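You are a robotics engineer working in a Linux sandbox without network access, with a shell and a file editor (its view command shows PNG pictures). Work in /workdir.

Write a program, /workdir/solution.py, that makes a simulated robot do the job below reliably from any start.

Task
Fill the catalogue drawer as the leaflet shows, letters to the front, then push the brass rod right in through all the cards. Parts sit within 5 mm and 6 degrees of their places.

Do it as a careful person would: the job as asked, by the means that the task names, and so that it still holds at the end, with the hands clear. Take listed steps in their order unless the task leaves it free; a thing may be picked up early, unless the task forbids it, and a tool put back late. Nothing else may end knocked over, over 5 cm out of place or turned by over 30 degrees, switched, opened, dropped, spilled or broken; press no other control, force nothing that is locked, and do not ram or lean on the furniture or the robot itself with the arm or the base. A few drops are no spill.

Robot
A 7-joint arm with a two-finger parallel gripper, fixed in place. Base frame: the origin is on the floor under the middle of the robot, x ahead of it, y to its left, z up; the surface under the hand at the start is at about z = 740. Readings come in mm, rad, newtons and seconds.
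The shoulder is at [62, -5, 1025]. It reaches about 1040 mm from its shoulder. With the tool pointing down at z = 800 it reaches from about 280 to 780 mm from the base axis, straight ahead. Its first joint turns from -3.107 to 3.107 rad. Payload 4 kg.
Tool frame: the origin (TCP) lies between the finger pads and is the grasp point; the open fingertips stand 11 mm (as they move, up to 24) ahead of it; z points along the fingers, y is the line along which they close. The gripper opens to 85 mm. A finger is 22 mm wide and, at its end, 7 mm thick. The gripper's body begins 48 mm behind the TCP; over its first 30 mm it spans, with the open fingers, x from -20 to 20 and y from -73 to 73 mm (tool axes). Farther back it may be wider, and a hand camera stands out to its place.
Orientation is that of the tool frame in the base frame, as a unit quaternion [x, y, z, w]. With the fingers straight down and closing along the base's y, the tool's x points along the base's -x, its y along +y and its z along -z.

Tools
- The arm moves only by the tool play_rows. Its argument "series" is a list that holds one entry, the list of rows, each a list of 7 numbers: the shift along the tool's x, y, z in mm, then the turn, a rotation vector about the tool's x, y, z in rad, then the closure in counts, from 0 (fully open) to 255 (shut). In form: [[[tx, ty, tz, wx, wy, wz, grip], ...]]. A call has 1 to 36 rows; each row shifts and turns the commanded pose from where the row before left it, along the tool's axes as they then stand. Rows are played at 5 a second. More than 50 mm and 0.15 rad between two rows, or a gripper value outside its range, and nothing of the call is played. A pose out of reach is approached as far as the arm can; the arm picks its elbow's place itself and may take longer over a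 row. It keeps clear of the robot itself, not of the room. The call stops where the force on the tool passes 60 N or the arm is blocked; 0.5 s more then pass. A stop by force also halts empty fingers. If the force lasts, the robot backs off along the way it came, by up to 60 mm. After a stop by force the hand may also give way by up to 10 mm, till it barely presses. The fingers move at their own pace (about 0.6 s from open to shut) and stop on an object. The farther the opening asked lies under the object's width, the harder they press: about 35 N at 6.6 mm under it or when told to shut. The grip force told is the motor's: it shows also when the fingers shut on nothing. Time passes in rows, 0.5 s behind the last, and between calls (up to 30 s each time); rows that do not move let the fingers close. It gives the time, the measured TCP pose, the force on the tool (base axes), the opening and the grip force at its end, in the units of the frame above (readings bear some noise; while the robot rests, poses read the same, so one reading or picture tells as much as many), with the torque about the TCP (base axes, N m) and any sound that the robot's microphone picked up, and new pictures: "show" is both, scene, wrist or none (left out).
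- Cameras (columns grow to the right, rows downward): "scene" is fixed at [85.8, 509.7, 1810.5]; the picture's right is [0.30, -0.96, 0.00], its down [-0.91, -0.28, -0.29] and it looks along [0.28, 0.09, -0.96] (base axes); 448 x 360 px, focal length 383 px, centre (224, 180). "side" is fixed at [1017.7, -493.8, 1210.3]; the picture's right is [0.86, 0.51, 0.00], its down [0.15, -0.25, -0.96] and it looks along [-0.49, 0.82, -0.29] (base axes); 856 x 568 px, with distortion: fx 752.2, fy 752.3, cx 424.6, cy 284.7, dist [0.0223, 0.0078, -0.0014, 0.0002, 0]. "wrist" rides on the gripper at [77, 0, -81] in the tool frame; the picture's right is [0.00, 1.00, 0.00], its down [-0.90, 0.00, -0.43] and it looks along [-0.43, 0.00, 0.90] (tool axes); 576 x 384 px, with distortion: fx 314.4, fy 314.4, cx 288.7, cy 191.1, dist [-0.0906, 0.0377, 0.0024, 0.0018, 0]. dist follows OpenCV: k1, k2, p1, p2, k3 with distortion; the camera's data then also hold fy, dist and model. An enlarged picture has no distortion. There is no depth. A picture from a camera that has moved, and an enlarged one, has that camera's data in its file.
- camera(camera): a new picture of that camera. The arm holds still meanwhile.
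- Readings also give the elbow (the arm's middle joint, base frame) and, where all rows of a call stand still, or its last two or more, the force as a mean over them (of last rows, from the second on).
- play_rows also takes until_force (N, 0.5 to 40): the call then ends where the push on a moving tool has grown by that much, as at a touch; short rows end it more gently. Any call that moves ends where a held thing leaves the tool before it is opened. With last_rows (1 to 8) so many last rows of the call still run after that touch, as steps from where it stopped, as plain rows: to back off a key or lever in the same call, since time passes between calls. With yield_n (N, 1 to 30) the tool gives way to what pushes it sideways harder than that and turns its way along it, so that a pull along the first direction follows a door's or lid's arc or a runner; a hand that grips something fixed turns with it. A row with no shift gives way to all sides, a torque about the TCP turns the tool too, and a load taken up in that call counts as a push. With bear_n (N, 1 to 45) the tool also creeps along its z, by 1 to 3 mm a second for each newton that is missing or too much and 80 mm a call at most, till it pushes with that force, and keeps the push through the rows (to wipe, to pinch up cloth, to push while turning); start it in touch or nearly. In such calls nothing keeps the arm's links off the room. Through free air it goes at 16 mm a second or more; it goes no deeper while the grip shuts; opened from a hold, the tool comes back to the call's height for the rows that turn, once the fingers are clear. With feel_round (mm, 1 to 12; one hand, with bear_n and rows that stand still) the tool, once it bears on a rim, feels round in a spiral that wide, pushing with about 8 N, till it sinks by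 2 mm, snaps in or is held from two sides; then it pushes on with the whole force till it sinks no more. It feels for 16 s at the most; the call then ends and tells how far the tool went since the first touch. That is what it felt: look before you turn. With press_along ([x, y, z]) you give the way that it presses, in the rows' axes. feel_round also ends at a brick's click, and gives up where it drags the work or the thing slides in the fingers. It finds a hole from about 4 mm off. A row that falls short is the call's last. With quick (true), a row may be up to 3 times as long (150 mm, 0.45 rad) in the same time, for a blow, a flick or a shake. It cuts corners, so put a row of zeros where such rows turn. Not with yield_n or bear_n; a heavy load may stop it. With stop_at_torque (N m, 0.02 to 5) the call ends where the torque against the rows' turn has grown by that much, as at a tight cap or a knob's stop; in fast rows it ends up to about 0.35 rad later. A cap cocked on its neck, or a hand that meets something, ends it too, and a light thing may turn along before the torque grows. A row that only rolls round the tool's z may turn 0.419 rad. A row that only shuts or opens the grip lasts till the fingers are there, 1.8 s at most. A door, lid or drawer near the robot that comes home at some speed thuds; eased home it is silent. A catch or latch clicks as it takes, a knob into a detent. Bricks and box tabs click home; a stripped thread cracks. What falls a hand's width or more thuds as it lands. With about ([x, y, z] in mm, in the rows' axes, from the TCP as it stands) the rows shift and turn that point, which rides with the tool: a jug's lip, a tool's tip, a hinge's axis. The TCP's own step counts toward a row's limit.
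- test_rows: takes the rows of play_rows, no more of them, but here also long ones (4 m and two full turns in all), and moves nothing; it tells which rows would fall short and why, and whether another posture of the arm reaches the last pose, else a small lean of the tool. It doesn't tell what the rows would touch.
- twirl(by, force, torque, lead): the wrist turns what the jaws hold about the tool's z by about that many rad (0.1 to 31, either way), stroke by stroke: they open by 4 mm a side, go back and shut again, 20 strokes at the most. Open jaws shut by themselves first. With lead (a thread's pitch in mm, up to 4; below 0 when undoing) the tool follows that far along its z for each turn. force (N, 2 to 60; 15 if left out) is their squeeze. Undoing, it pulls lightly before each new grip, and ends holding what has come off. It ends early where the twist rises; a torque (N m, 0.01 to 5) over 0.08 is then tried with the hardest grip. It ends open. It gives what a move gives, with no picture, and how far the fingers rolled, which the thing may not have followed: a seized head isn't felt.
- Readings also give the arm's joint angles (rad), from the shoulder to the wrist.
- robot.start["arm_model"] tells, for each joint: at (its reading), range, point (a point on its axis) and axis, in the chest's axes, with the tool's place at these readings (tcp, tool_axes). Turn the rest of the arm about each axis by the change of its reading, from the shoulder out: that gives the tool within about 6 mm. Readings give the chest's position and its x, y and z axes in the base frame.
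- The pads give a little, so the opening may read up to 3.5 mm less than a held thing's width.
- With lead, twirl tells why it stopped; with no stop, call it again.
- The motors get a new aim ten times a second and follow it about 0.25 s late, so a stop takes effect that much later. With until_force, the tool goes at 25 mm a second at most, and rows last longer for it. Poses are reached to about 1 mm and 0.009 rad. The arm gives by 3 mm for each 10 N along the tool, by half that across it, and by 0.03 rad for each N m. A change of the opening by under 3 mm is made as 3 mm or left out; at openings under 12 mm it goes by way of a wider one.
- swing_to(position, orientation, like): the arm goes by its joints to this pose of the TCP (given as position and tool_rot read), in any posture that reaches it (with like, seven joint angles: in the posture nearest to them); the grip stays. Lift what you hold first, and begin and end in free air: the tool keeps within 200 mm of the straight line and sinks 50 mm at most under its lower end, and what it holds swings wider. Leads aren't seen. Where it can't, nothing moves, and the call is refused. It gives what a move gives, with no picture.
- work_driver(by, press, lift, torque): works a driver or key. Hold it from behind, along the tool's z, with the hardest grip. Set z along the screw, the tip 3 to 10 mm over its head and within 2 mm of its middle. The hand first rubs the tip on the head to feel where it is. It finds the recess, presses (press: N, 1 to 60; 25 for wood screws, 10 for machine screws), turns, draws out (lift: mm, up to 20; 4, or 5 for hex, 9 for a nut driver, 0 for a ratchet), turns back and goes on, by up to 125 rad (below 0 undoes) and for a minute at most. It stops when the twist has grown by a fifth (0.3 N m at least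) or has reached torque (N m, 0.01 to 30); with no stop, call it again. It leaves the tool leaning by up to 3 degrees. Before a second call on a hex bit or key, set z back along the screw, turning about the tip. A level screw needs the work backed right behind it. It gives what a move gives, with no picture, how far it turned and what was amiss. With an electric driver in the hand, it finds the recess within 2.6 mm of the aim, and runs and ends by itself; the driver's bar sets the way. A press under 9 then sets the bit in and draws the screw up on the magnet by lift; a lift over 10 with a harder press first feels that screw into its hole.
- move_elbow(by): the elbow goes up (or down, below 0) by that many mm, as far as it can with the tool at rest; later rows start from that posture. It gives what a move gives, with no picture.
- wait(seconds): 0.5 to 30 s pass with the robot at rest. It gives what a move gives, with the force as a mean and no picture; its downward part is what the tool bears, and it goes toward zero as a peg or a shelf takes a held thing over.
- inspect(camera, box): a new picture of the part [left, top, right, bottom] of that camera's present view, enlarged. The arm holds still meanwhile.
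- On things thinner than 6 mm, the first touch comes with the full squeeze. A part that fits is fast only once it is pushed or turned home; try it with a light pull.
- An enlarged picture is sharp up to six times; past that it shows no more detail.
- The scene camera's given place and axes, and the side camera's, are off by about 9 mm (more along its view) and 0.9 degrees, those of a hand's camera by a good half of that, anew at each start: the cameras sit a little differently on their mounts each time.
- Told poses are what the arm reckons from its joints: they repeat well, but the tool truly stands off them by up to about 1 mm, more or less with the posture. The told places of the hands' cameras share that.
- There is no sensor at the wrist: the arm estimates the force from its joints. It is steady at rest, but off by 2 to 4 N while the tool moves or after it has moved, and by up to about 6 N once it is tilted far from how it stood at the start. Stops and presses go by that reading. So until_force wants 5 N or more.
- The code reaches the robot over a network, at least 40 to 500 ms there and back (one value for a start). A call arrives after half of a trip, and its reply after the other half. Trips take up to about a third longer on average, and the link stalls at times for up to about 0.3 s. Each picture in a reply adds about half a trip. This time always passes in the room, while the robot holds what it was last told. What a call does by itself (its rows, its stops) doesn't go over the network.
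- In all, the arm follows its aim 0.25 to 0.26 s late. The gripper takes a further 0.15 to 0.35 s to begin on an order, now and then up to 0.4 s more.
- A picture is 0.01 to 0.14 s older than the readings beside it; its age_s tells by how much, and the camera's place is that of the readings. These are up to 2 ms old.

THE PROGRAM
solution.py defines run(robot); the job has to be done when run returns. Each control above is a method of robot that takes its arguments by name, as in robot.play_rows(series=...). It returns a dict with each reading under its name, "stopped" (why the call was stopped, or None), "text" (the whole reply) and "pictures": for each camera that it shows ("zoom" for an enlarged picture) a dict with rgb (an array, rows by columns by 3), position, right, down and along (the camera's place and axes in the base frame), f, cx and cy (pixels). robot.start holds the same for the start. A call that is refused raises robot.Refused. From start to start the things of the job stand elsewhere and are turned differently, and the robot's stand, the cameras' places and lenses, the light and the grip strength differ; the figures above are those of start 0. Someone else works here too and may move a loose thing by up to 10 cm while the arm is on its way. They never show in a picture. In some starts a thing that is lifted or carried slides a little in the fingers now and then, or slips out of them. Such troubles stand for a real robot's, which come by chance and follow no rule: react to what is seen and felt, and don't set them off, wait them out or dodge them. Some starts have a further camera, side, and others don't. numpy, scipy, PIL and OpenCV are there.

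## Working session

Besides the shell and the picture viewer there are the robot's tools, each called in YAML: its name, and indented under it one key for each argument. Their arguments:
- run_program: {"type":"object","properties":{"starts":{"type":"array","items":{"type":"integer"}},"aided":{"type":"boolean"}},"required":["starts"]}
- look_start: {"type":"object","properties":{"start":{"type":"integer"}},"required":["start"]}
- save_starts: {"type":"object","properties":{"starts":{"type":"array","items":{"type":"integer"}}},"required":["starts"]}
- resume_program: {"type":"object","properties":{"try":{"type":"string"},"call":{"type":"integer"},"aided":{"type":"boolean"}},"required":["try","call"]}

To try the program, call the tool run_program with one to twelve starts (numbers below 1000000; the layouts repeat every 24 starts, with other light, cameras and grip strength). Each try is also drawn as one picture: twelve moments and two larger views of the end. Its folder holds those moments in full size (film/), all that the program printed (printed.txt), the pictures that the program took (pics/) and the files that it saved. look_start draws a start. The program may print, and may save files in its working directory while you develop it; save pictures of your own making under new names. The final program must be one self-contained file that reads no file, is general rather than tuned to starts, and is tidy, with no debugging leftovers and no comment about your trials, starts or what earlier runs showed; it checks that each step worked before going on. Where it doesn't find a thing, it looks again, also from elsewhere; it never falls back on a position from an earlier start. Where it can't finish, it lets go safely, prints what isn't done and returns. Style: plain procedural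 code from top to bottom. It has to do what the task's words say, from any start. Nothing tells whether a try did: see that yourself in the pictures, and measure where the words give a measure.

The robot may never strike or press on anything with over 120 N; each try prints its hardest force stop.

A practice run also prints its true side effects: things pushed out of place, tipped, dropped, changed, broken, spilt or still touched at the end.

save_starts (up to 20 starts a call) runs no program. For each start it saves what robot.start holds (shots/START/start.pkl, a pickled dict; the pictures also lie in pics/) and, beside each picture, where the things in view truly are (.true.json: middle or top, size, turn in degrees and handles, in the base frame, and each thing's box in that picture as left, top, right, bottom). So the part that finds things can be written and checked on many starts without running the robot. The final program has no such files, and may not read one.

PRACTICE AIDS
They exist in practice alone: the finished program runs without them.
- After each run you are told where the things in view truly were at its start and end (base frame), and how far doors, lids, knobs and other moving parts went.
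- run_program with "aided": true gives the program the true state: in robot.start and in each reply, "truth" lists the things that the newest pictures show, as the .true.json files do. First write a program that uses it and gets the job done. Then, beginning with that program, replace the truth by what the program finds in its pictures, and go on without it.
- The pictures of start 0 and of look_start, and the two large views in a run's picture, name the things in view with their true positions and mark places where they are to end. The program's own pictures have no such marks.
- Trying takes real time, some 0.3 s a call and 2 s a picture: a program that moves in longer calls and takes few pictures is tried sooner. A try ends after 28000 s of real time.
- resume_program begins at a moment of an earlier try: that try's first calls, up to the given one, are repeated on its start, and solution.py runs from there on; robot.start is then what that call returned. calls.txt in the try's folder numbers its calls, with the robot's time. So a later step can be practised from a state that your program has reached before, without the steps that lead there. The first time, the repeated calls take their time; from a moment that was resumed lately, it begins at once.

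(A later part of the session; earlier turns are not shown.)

View /workdir/pics/a.png

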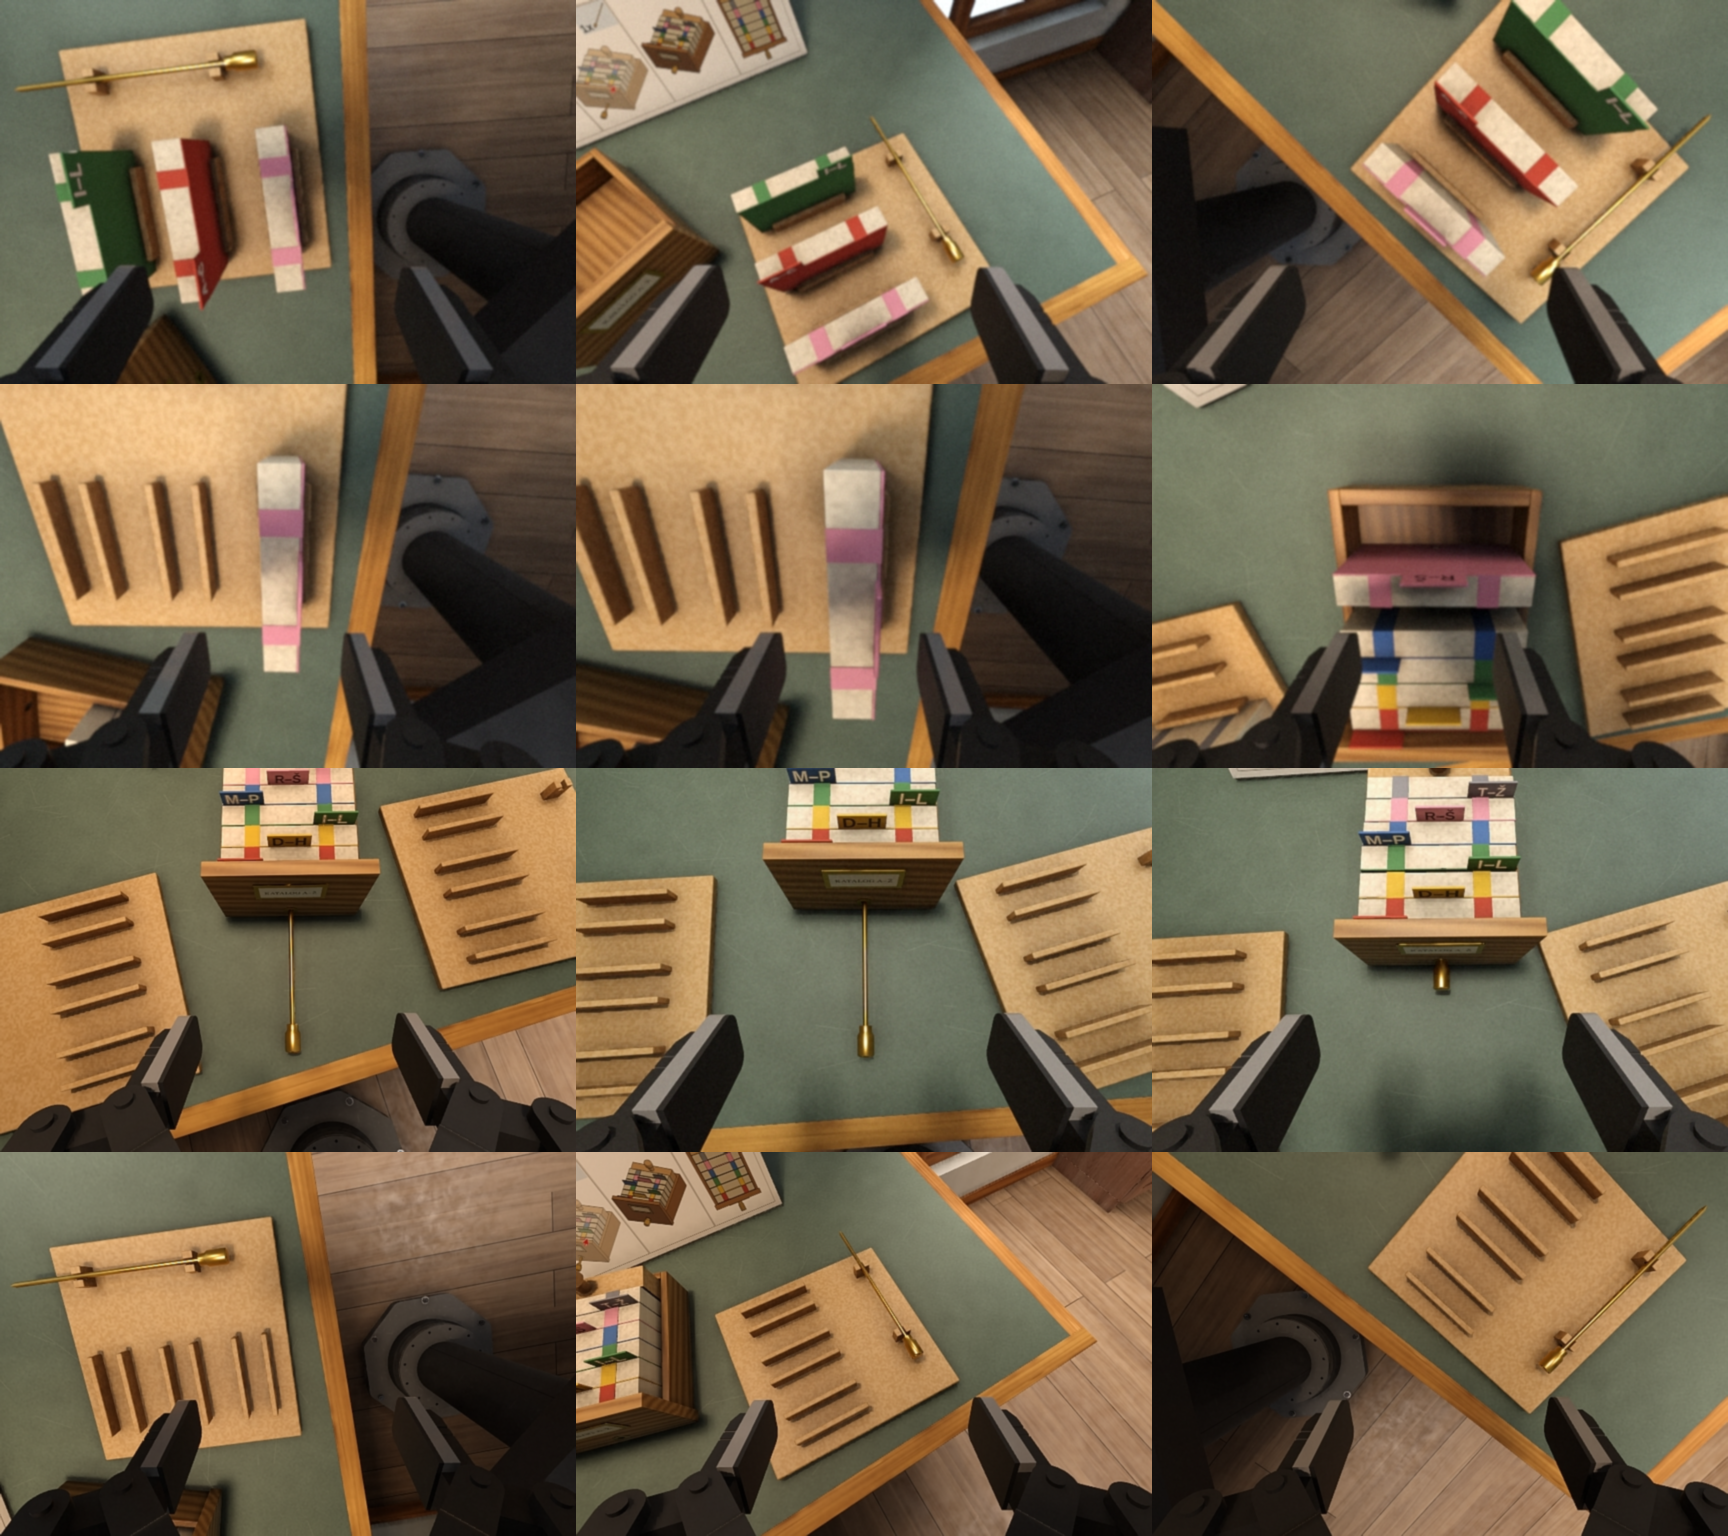

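```bash
cd /workdir; wc -l src/*.py; ls runs | tail -30
```

```text
  130 src/10_head.py
   99 src/20_move.py
   91 src/25_shapes.py
  173 src/30_fit.py
  192 src/35_search.py
  120 src/40_table.py
  193 src/50_plan.py
  167 src/60_look.py
  348 src/70_job.py
 1513 total
013_start11
013_start2
013_start3
013_start4
013_start5
013_start6
013_start7
013_start8
013_start9
014_start12
014_start13
014_start14
014_start15
014_start16
014_start17
014_start18
014_start19
014_start20
014_start21
014_start22
014_start23
015_start5
016_start5
017_start5
018_start5
019_start5
020_start25
020_start26
020_start27
020_start28
```

```bash
cd /workdir; cat src/10_head.py src/20_move.py src/25_shapes.py src/30_fit.py
```

```text
"""Fill the card catalogue drawer as its leaflet shows and push the brass rod home.

Lengths are in mm and angles in degrees. A pose is a pair (R, p) in the base frame.
A thing's own frame has its origin in the middle of its underside, x along its
width, y towards its back and z up.
"""
import cv2
import numpy as np
from scipy.spatial.transform import Rotation
from scipy.stats import theilslopes

TABLE = 740.0
BOARD = TABLE + 12.0
CLEAR = TABLE + 140.0
SHOULDER = np.array([62.0, 0.0, 1025.0])
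UPPER_ARM, FOREARM, WRIST_BACK = 420.8, 314.4, 309.5
ACROSS, BACK, UP = np.eye(3)
FINGERS_DOWN = np.diag([-1.0, 1.0, -1.0])
CAMERA_AT = np.array([77.0, 0.0, -81.0])
CAMERA_ALONG = np.array([-0.4305, 0.0, 0.9025])
CAMERA_LEAN = 25.5
SHUT = -10.0
CELL = 2.5
SURVEYS = ((570, 180, -20), (600, 120, 8), (720, 180, -25))
CHART_CELL, CHART_HALF = 4.0, 280

# A tint is (log red over green, log brightness, log blue over green).
PAPER, WOOD, BRASS = (0.12, 0.0, -0.2), (0.34, 0.0, -0.52), (0.18, 0.0, -0.48)

# The packs in the leaflet's order, from front to back: the place of the tab across the pack, and the tint.
PACKS = {"red": (-42.5, (1.0, -1.06, -0.36)), "yellow": (0.0, (0.27, -0.1, -1.22)),
         "green": (42.5, (-0.32, -0.42, -0.62)), "blue": (-42.5, (-0.24, -0.64, 0.3)),
         "pink": (0.0, (0.45, -0.26, 0.03)), "grey": (42.5, (0.11, -0.47, -0.08))}
PACK_THICK, PACK_HIGH = 22.0, 75.0
FOLLOWER_THICK, FOLLOWER_HIGH = 30.0, 70.0
HALF_WIDE = 62.5

# The rod: half its length, where along it the knob and the knob's neck end, and its slope when it lies flat.
ROD_HALF, ROD_KNOB, ROD_NECK, ROD_SAG = 108.5, -86.5, -78.5, 1.7
ROD_HOME = ROD_HALF - ROD_NECK

# The drawer: outer and inner faces along y, and the heights of floor, rim and front.
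FRONT_OUT, FRONT_IN, BACK_IN, BACK_OUT = -94.5, -80.5, 84.5, 94.5
FLOOR, RIM, FRONT_HIGH, HOLE_HIGH = 8.0, 50.0, 98.0, 19.0

arm = {}
things = {}
held = {}
stowed = []
table = {}
mount = np.zeros(6)


class Trouble(Exception):
    """A step did not work and cannot be made good."""


# ---------------------------------------------------------------- geometry

def turn(axis, degrees):
    axis = np.eye(3)["xyz".index(axis)] if isinstance(axis, str) else axis / np.linalg.norm(axis)
    return Rotation.from_rotvec(axis * np.radians(degrees)).as_matrix()


def chain(a, b):
    return a[0] @ b[0], a[0] @ b[1] + a[1]


def inverse(a):
    return a[0].T, -a[0].T @ a[1]


def at(pose, points):
    return np.asarray(points, float) @ pose[0].T + pose[1]


def local(pose, points):
    return (np.asarray(points, float) - pose[1]) @ pose[0]


def raised(pose, by):
    return pose[0], pose[1] + by * UP


def shifted(pose, x=0.0, y=0.0, z=0.0):
    """The pose, moved along its own axes."""
    return pose[0], at(pose, [x, y, z])


def bearing(v):
    return np.degrees(np.arctan2(v[1], v[0]))


def azimuth(p):
    return bearing(p - SHOULDER)


def radius(p):
    return np.hypot(*(p[:2] - SHOULDER[:2]))


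def nearest_angle(angle, to=0.0):
    return to + (angle - to + 180) % 360 - 180


def angle_between(Ra, Rb):
    return np.degrees(Rotation.from_matrix(Ra.T @ Rb).magnitude())


def hand_axes(heading, pitch=0.0):
    """Fingers down and the camera looking along the heading; pitch tips the fingers that way."""
    return turn("z", heading) @ turn("y", -pitch) @ FINGERS_DOWN


def lean_and_heading(R):
    axis = np.cross(-UP, R[:, 2])
    size = np.linalg.norm(axis)
    lean = axis / max(size, 1e-9) * np.arctan2(size, -R[2, 2])
    return lean, bearing((Rotation.from_rotvec(-lean).as_matrix() @ R @ FINGERS_DOWN)[:, 0])


def stretch(pose):
    """The distance of the wrist from the shoulder."""
    return np.linalg.norm(at(pose, [0, 0, -WRIST_BACK]) - SHOULDER)


def tip_ahead(width):
    """How far the fingertips stand ahead of the TCP at this opening."""
    return np.interp(width, [0, 22, 45, 65, 85], [24.4, 24.2, 22, 18, 11])


# ---------------------------------------------------------------- moving

def note(reply):
    """Keep the readings, and follow the commanded pose, which the arm meets only to about 1 mm."""
    pose = Rotation.from_quat(reply["tool_rot"]).as_matrix(), np.array(reply["position"], float)
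    aim = arm.get("aim", pose)
    lost = reply["stopped"] or np.linalg.norm(aim[1] - pose[1]) > 4 or angle_between(aim[0], pose[0]) > 1.5
    share = 1.0 if lost else 0.25
    towards = Rotation.from_matrix(pose[0] @ aim[0].T).as_rotvec()
    arm["aim"] = Rotation.from_rotvec(share * towards).as_matrix() @ aim[0], aim[1] + share * (pose[1] - aim[1])
    arm.update(pose=pose, width=reply["width"], force=np.array(reply["wrist_force"]),
               roll=np.degrees(reply["joint angles"][6]), stopped=reply["stopped"])
    return reply


def path(poses, step, swing, about):
    """Close poses from the present aim through the given ones, never past the last joint's end.

    The point "about", in the tool's frame, goes in straight lines.
    """
    lean, heading = lean_and_heading(arm["aim"][0])
    p = at(arm["aim"], about)
    heading = nearest_angle(heading, azimuth(arm["aim"][1]) + arm["roll"] - 180)
    out = []
    for pose in poses:
        goal, (goal_lean, goal_heading) = at(pose, about), lean_and_heading(pose[0])
        goal_heading = nearest_angle(goal_heading, heading)
        if abs(goal_heading - azimuth(pose[1]) + 180) > 195:
            goal_heading = nearest_angle(goal_heading, azimuth(pose[1]) - 180)
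        sweep = np.degrees(np.linalg.norm(goal_lean - lean)) + abs(goal_heading - heading)
        length = np.linalg.norm(goal - p) + np.radians(sweep) * np.linalg.norm(about)
        count = int(max(1, np.ceil(length / step), np.ceil(sweep / swing)))
        for t in np.arange(1, count + 1) / count:
            R = Rotation.from_rotvec(lean + t * (goal_lean - lean)).as_matrix()
            R = R @ hand_axes(heading + t * (goal_heading - heading))
            out.append((R, p + t * (goal - p) - R @ about))
        lean, heading, p = goal_lean, goal_heading, goal
    return out


def move(robot, *poses, width=None, step=40.0, swing=8.0, touch=None, about=(0, 0, 0)):
    """Move through the poses, at most step mm and swing degrees a row. True if it got there."""
    if width is not None:
        arm["grip"] = float(np.clip(255 * (1 - width / 85.3), 0, 255))
    points = path(poses, step, swing, about)
    extra = {"until_force": touch} if touch else {}
    for first in range(0, len(points), 36):
        rows, last = [], arm["aim"]
        for point in points[first:first + 36]:
            R, shift = chain(inverse(last), point)
            rows.append([float(v) for v in (*shift, *Rotation.from_matrix(R).as_rotvec(), arm["grip"])])
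            last = point
        reply = robot.play_rows(series=[rows], **extra)
        arm["aim"] = last
        note(reply)
        if arm["stopped"] or np.linalg.norm(arm["pose"][1] - last[1]) > 6:
            log('   move short', arm['stopped'], rel(last, arm['pose']), r1(arm['force']), r1(reply['joint angles'], 2))  #dbg
            return False
    return True


def jaws(robot, width):
    """Set the opening with the arm at rest; returns the opening read."""
    arm["grip"] = float(np.clip(255 * (1 - width / 85.3), 0, 255))
    note(robot.play_rows(series=[[[0.0] * 6 + [arm["grip"]]] * 2]))
    return arm["width"]


def holding():
    return arm["width"] > 1.2


def within_reach(pose):
    """The pose, drawn in towards the robot or pushed out as far as the arm's length asks."""
    R, p = pose
    outward = turn("z", azimuth(p))[:, 0]
    for _ in range(80):
        if stretch((R, p)) < 275:
            p = p + 3 * outward + 2 * UP
        elif spare_reach((R, p)) < 2:
            p = p - 4 * outward
    return R, p


def overhead(pose):
    """The pose, raised until the hand and what it holds are above everything on the table."""
    points = np.vstack([finger_points(22), body_points(22), *(extent(name, held[name]) for name in held)])
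    return within_reach(raised(pose, max(0.0, CLEAR - at(pose, points)[:, 2].min())))


def travel(robot, goal, width=None, about=(0, 0, 0)):
    """Go up, across and down to the goal. True if it got there."""
    for _ in range(2):
        if move(robot, overhead(arm["aim"]), overhead(goal), goal, width=width, about=about):
            return True
        if held and not holding():
            break
    return False


# ---------------------------------------------------------------- shapes
# A shape has boxes (its solid parts), edges, rounds (start, end and the radius at each)
# and patches (points on a face, the face's outward normal, its tint and how loosely that holds).

def lattice(xs, ys, zs):
    return np.array(np.meshgrid(xs, ys, zs), float).reshape(3, -1).T


def box_edges(box):
    low, high = np.array(box[0::2], float), np.array(box[1::2], float)
    edges = []
    for axis in range(3):
        for corner in np.ndindex(2, 2, 2):
            if corner[axis] == 0:
                start = np.where(corner, high, low)
                edges.append((start, np.where(np.arange(3) == axis, high, start)))
    return edges


def drawer_shape():
    front = (-75.5, 75.5, FRONT_OUT, FRONT_IN, 0, FRONT_HIGH)
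    boxes = [front, (-71.5, -63.5, FRONT_IN, BACK_OUT, 0, RIM), (63.5, 71.5, FRONT_IN, BACK_OUT, 0, RIM),
             (-71.5, 71.5, BACK_IN, BACK_OUT, 0, RIM), (-71.5, 71.5, FRONT_IN, BACK_OUT, 0, FLOOR)]
    edges = [edge for edge in box_edges(front) if edge[1][2] > 0]
    for x, y, z in ((71.5, BACK_OUT, RIM), (63.5, BACK_IN, RIM), (63.5, BACK_IN, FLOOR)):
        edges += [((-x, FRONT_IN, z), (-x, y, z)), ((x, FRONT_IN, z), (x, y, z)), ((-x, y, z), (x, y, z))]
    edges += [((x, BACK_OUT, 0), (x, BACK_OUT, RIM)) for x in (-71.5, 71.5)]
    edges.append(((-63.5, FRONT_IN, FLOOR), (63.5, FRONT_IN, FLOOR)))
    patches = [(lattice([x], [-50, 0, 50], [RIM]), UP, WOOD, 1) for x in (-67.5, 67.5)]
    patches.append((lattice([-50, 0, 50], [-87.5], [FRONT_HIGH]), UP, WOOD, 1))
    return {"boxes": boxes, "edges": edges, "rounds": [], "patches": patches}


def pack_shape(tab, tint):
    body = (-HALF_WIDE, HALF_WIDE, -11, 11, 0, PACK_HIGH)
    edges = box_edges(body)
    for start, end in edges:
        if start[1] == end[1] == -11 and start[2] == PACK_HIGH:
            start[1] = end[1] = -9.8
    for x in (-41, -27, 27, 41):
        edges += [((x, -9.8, PACK_HIGH), (x, 11, PACK_HIGH)), ((x, 11, 0), (x, 11, PACK_HIGH))]
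    guide = np.add(tint, [0, -0.4, 0])
    patches = [(lattice([tab - 14, tab + 14], [y], [81, 86]), way * BACK, guide, 2) for y, way in ((-11, -1), (-9.8, 1))]
    for x, colour in ((-52, PAPER), (-34, tint), (0, PAPER), (34, tint), (52, PAPER)):
        patches += [(lattice([x - 2, x + 2], [-2, 2, 6], [PACK_HIGH]), UP, colour, 1),
                    (lattice([x], [11], [40, 50, 60]), BACK, colour, 1),
                    (lattice([x], [-11], [40, 50, 60]), -BACK, guide, 1)]
    return {"boxes": [body, (tab - 20, tab + 20, -11, -9.8, PACK_HIGH - 1, 91)], "edges": edges, "rounds": [],
            "patches": patches}


def follower_shape():
    body = (-HALF_WIDE, HALF_WIDE, -15, 15, 0, FOLLOWER_HIGH)
    knob = [((0, 0, FOLLOWER_HIGH), (0, 0, 86), 7, 7), ((0, 0, 87), (0, 0, 99), 11, 11)]
    patches = [(lattice([x - 10, x + 10], [-6, 6], [FOLLOWER_HIGH]), UP, WOOD, 1) for x in (-40, 40)]
    for way in (-1, 1):
        patches += [(lattice([x - 10, x + 10], [15 * way], [25, 50]), way * BACK, WOOD, 1.2) for x in (-40, 40)]
        patches += [(lattice([-1, 1], [15 * way], [10, 12]), way * BACK, np.add(WOOD, [0.2, -1.1, -0.3]), 2.5),
                    (lattice([-2, 2], [11 * way], [91, 95]), way * BACK, WOOD, 1.2)]
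    return {"boxes": [body, (-5, 5, -5, 5, FOLLOWER_HIGH, 86), (-7.5, 7.5, -7.5, 7.5, 86, 100)],
            "edges": box_edges(body), "rounds": knob, "patches": patches}


def rod_shape():
    """The rod's origin is on its axis, half way along; its tip lies towards y."""
    parts = ((-ROD_HALF, ROD_KNOB, 8, 8), (ROD_KNOB, ROD_NECK, 6, 6), (ROD_NECK, ROD_HALF - 5, 2.5, 2.5),
             (ROD_HALF - 5, ROD_HALF, 2.5, 0.5))
    patches = [(lattice([-3, 0, 3], [y - 3, y + 3], [7]), UP, np.add(BRASS, [0, 0, -0.17]), 2) for y in (-102, -93)]
    patches += [(lattice([0], [y - 10, y, y + 10], [2.2]), UP, BRASS, 2) for y in (-40, 0, 85)]
    plain = [((x, -70, 0), (x, 100, 0), 12) for x in (-11, 11)] + [((0, 116, 0), (0, 146, 0), 4),
                                                                 ((0, -146, 0), (0, -116, 0), 4)]
    return {"boxes": [(-5.5, 5.5, -ROD_HALF, ROD_KNOB, -5.5, 5.5), (-1.7, 1.7, ROD_KNOB, ROD_HALF - 5, -1.7, 1.7)],
            "edges": [((-4, y, 7.3), (4, y, 7.3)) for y in (-ROD_HALF, ROD_KNOB)],
            "rounds": [((0, a, 0), (0, b, 0), first, last) for a, b, first, last in parts], "patches": patches,
            "plain": plain}


def hand_boxes(width):
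    """Boxes in the tool's frame that enclose the fingers and their links."""
    inner, tip = width / 2, tip_ahead(width)
    boxes = []
    for low, high, half, z0, z1 in ((inner - 1, inner + 14, 12.5, tip - 38, tip + 1.5),
                                    (min(inner, 8) - 2, inner + 31, 19, -60, tip - 36)):
        boxes += [(-half, half, low, high, z0, z1), (-half, half, -high, -low, z0, z1)]
    return boxes


SHAPES = {"drawer": drawer_shape(), "follower": follower_shape(), "rod": rod_shape()}
SHAPES.update({name: pack_shape(tab, tint) for name, (tab, tint) in PACKS.items()})


# ---------------------------------------------------------------- fitting shapes to pictures

def snap(robot, zoom=1.0, centre=None):
    """An undistorted picture from the hand camera, enlarged round a point if one is given."""
    wide, high = arm["frame"]
    half = np.array([wide, high]) / zoom / 2
    middle = np.array([wide, high]) / 2
    if centre is not None:
        x, y, z = local(arm["pose"], centre) - CAMERA_AT
        depth = np.array([x, y, z]) @ CAMERA_ALONG
        middle = middle + arm["focal"] / depth * np.array([y, CAMERA_ALONG[0] * z - CAMERA_ALONG[2] * x])
    middle = np.clip(middle, half, [wide, high] - half)
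    reply = robot.inspect(camera="wrist", box=[float(v) for v in (*(middle - half), *(middle + half))])
    return prepare(reply["pictures"]["zoom"], arm["pose"], arm["width"])


def prepare(shot, tool, width):
    u, _, v = np.linalg.svd(np.column_stack([shot["right"], shot["down"], shot["along"]]))
    return {"told": (u @ v, np.array(shot["position"], float)), "f": shot["f"], "tool": tool, "width": width,
            "carried": {name: chain(tool, pose) for name, pose in held.items()},
            "centre": np.array([shot["cx"], shot["cy"]]) - 0.5,
            "image": cv2.GaussianBlur(shot["rgb"].astype(np.float32), (0, 0), 0.7)}


def eye(picture):
    """The camera's pose, corrected for the way it sits on its mount."""
    return chain(picture["told"], (Rotation.from_rotvec(mount[3:]).as_matrix(), mount[:3]))


def project(picture, points):
    seen = local(eye(picture), points)
    return picture["centre"] + picture["f"] * seen[..., :2] / np.maximum(seen[..., 2:], 1.0)


def behind(origin, points, pose, boxes):
    """Which points are hidden from the origin by the boxes."""
    origin, rays = local(pose, origin), (points - origin) @ pose[0]
    rays[np.abs(rays) < 1e-9] = 1e-9
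    hidden = np.zeros(len(points), bool)
    for box in boxes:
        a, b = (np.array(box[0::2]) + 0.15 - origin) / rays, (np.array(box[1::2]) - 0.15 - origin) / rays
        enter, leave = np.minimum(a, b).max(1), np.maximum(a, b).min(1)
        hidden |= (enter < leave) & (enter < 1) & (leave > 0)
    return hidden


def visible(picture, points, scene, margin=6):
    origin, pixels = eye(picture)[1], project(picture, points)
    shown = (pixels > margin).all(1) & (pixels < np.array(picture["image"].shape[1::-1]) - margin).all(1)
    shown &= ~behind(origin, points, picture["tool"], hand_boxes(picture["width"]))
    for name, pose in {**picture["carried"], **scene}.items():
        shown &= ~behind(origin, points, pose, SHAPES[name]["boxes"])
    return shown


def outline(name, pose, origin, spacing=5.0):
    """Points along a thing's edges as seen from the origin, their directions and the numbers of their edges."""
    edges = list(SHAPES[name]["edges"])
    for start, end, first, last in SHAPES[name]["rounds"]:
        side = np.cross(np.subtract(end, start), local(pose, origin) - start + 1e-3)
        side /= np.linalg.norm(side)
        edges += [(start + sign * first * side, end + sign * last * side) for sign in (1, -1)]
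    start, end = np.array(edges, float).transpose(1, 0, 2)
    lengths = np.linalg.norm(end - start, axis=1)
    counts = np.maximum(3, (lengths / spacing).astype(int))
    numbers = np.repeat(np.arange(len(edges)), counts)
    shares = np.concatenate([(np.arange(count) + 0.8) / (count + 0.6) for count in counts])
    spans = (end - start)[numbers]
    return at(pose, start[numbers] + shares[:, None] * spans), spans / lengths[numbers, None] @ pose[0].T, numbers


def colours_at(picture, pixels):
    pixels = pixels.astype(np.float32)
    return cv2.remap(picture["image"], pixels[..., 0], pixels[..., 1], cv2.INTER_LINEAR,
                     borderMode=cv2.BORDER_REPLICATE)


def match_edges(picture, name, scene, reach):
    """For each visible edge point: how far across the picture's edge lies (pixels) and how clear it is."""
    origin = eye(picture)[1]
    points, ways, _ = outline(name, scene[name], origin)
    shown = visible(picture, points, scene)
    points, ways = points[shown], ways[shown]
    if len(points) < 4:
        return None
    pixels = project(picture, points)
    along = project(picture, points + ways) - pixels
    along /= np.linalg.norm(along, axis=1, keepdims=True) + 1e-9
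    across = along[:, ::-1] * [-1, 1]
    scale = picture["f"] / np.linalg.norm(points - origin, axis=1)
    span = np.clip(reach * np.median(scale), 2.0, 40.0)
    steps = np.arange(-np.ceil(span) - 1.5, np.ceil(span) + 1.6, 0.5)
    line = pixels[:, None] + steps[None, :, None] * across[:, None]
    profile = np.mean([colours_at(picture, line + k * along[:, None]) for k in (-3, -1.5, 0, 1.5, 3)], axis=0)
    slope = np.linalg.norm(profile[:, 2:] - profile[:, :-2], axis=2)
    clear = slope / (np.linalg.norm(profile[:, 1:-1], axis=2) + 45)
    steps = steps[1:-1]
    peak = (slope[:, 1:-1] >= slope[:, :-2]) & (slope[:, 1:-1] >= slope[:, 2:])
    merit = np.sqrt(clear[:, 1:-1]) * peak * np.exp(-0.5 * (steps[1:-1] / span) ** 2)
    rows, best = np.arange(len(points)), merit.argmax(1) + 1
    before, top, after = slope[rows, best - 1], slope[rows, best], slope[rows, best + 1]
    offset = steps[best] + 0.5 * np.clip(0.5 * (before - after) / np.minimum(before - 2 * top + after, -1e-6), -1, 1)
    weight = np.clip((clear[rows, best] - 0.012) / 0.05, 0, 1) * (merit.max(1) > 0)
    return {"points": points, "across": across, "offset": offset, "weight": weight, "scale": scale}


RESTING = np.array([20, 20, 1e-3, 1e-6, 1e-6, 0.2])
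LEVEL = np.array([20, 20, 8, 1e-6, 1e-6, 0.2])
LOOSE = np.array([10, 10, 10, 0.15, 0.15, 0.15])
PINCHED = np.array([4, 0.5, 4, 0.01, 0.1, 0.01])
BY_KNOB = np.array([4, 2, 4, 0.05, 0.1, 0.08])
THREADED = np.array([3, 3, 3, 0.01, 0.01, 0.02])
MOUNT_PLAY = np.array([5, 5, 9, 0.009, 0.009, 0.009])


def fit(pictures, scene, play, reaches=(4, 3, 2, 1.5, 1, 1), calibrate=False):
    """Move the things named in play, as far as their play allows, until their edges meet the pictures'.

    The poses in scene are updated. Returns for each thing the share of its visible
    edges that is met, and the number of points that meet.
    """
    names = list(play)
    size = 6 * len(names) + 6
    spread = np.concatenate([play[name] for name in names] + [MOUNT_PLAY if calibrate else MOUNT_PLAY * 1e-6])
    moved = np.concatenate([np.zeros(size - 6), mount * calibrate])
    axes = {name: pictures[0]["tool"][0] if name in pictures[0]["carried"] else np.eye(3) for name in names}
    met = {}
    for reach in reaches:
        blocks, met = [], {name: [0.0, 1e-9] for name in names}
        for picture in pictures:
            R, origin = eye(picture)
            for index, name in enumerate(names):
                found = match_edges(picture, name, scene, reach)
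                if found is None:
                    continue
                seen, across = (found["points"] - origin) @ R, found["across"]
                pull = np.column_stack([across, -(across * seen[:, :2]).sum(1) / seen[:, 2]])
                pull *= picture["f"] / seen[:, 2:]
                outside = pull @ R.T
                slopes = np.zeros((len(seen), size))
                slopes[:, 6 * index:6 * index + 3] = outside @ axes[name]
                slopes[:, 6 * index + 3:6 * index + 6] = np.cross(found["points"] - scene[name][1], outside) @ axes[name]
                slopes[:, -6:] = -np.column_stack([pull, np.cross(seen, pull)])
                blur = np.maximum(0.4, 0.3 * reach * found["scale"])
                blocks.append((slopes, found["offset"], found["weight"], blur))
                close = np.abs(found["offset"]) < np.maximum(1.0, 0.8 * found["scale"])
                met[name][0] += (found["weight"] * close).sum()
                met[name][1] += len(seen)
        if not blocks:
            break
        slopes, offset, weight, blur = (np.concatenate(part) for part in zip(*blocks))
        slopes, change = slopes * spread, np.zeros(size)
        for widen in (3, 2, 1, 1):
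            trust = weight / (1 + ((offset - slopes @ change) / (widen * blur)) ** 2) / (3 * blur) ** 2
            change = np.linalg.solve(slopes.T @ (slopes * trust[:, None]) + np.eye(size),
                                     slopes.T @ (trust * offset) - moved / spread)
        change *= spread
        moved += change
        for index, name in enumerate(names):
            shift, twist = change[6 * index:6 * index + 6].reshape(2, 3) @ axes[name].T
            scene[name] = Rotation.from_rotvec(twist).as_matrix() @ scene[name][0], scene[name][1] + shift
        if calibrate:
            mount[:] += change[-6:]
    return {name: (round(float(count / total), 2), int(count)) for name, (count, total) in met.items()}


def viewpoint(target, heading, slant, distance):
    """The hand's pose for a look at the target; slant is the view's angle from straight down, along the heading."""
    R = hand_axes(heading, slant - CAMERA_LEAN)
    return R, target - R @ (CAMERA_AT + distance * CAMERA_ALONG)
```

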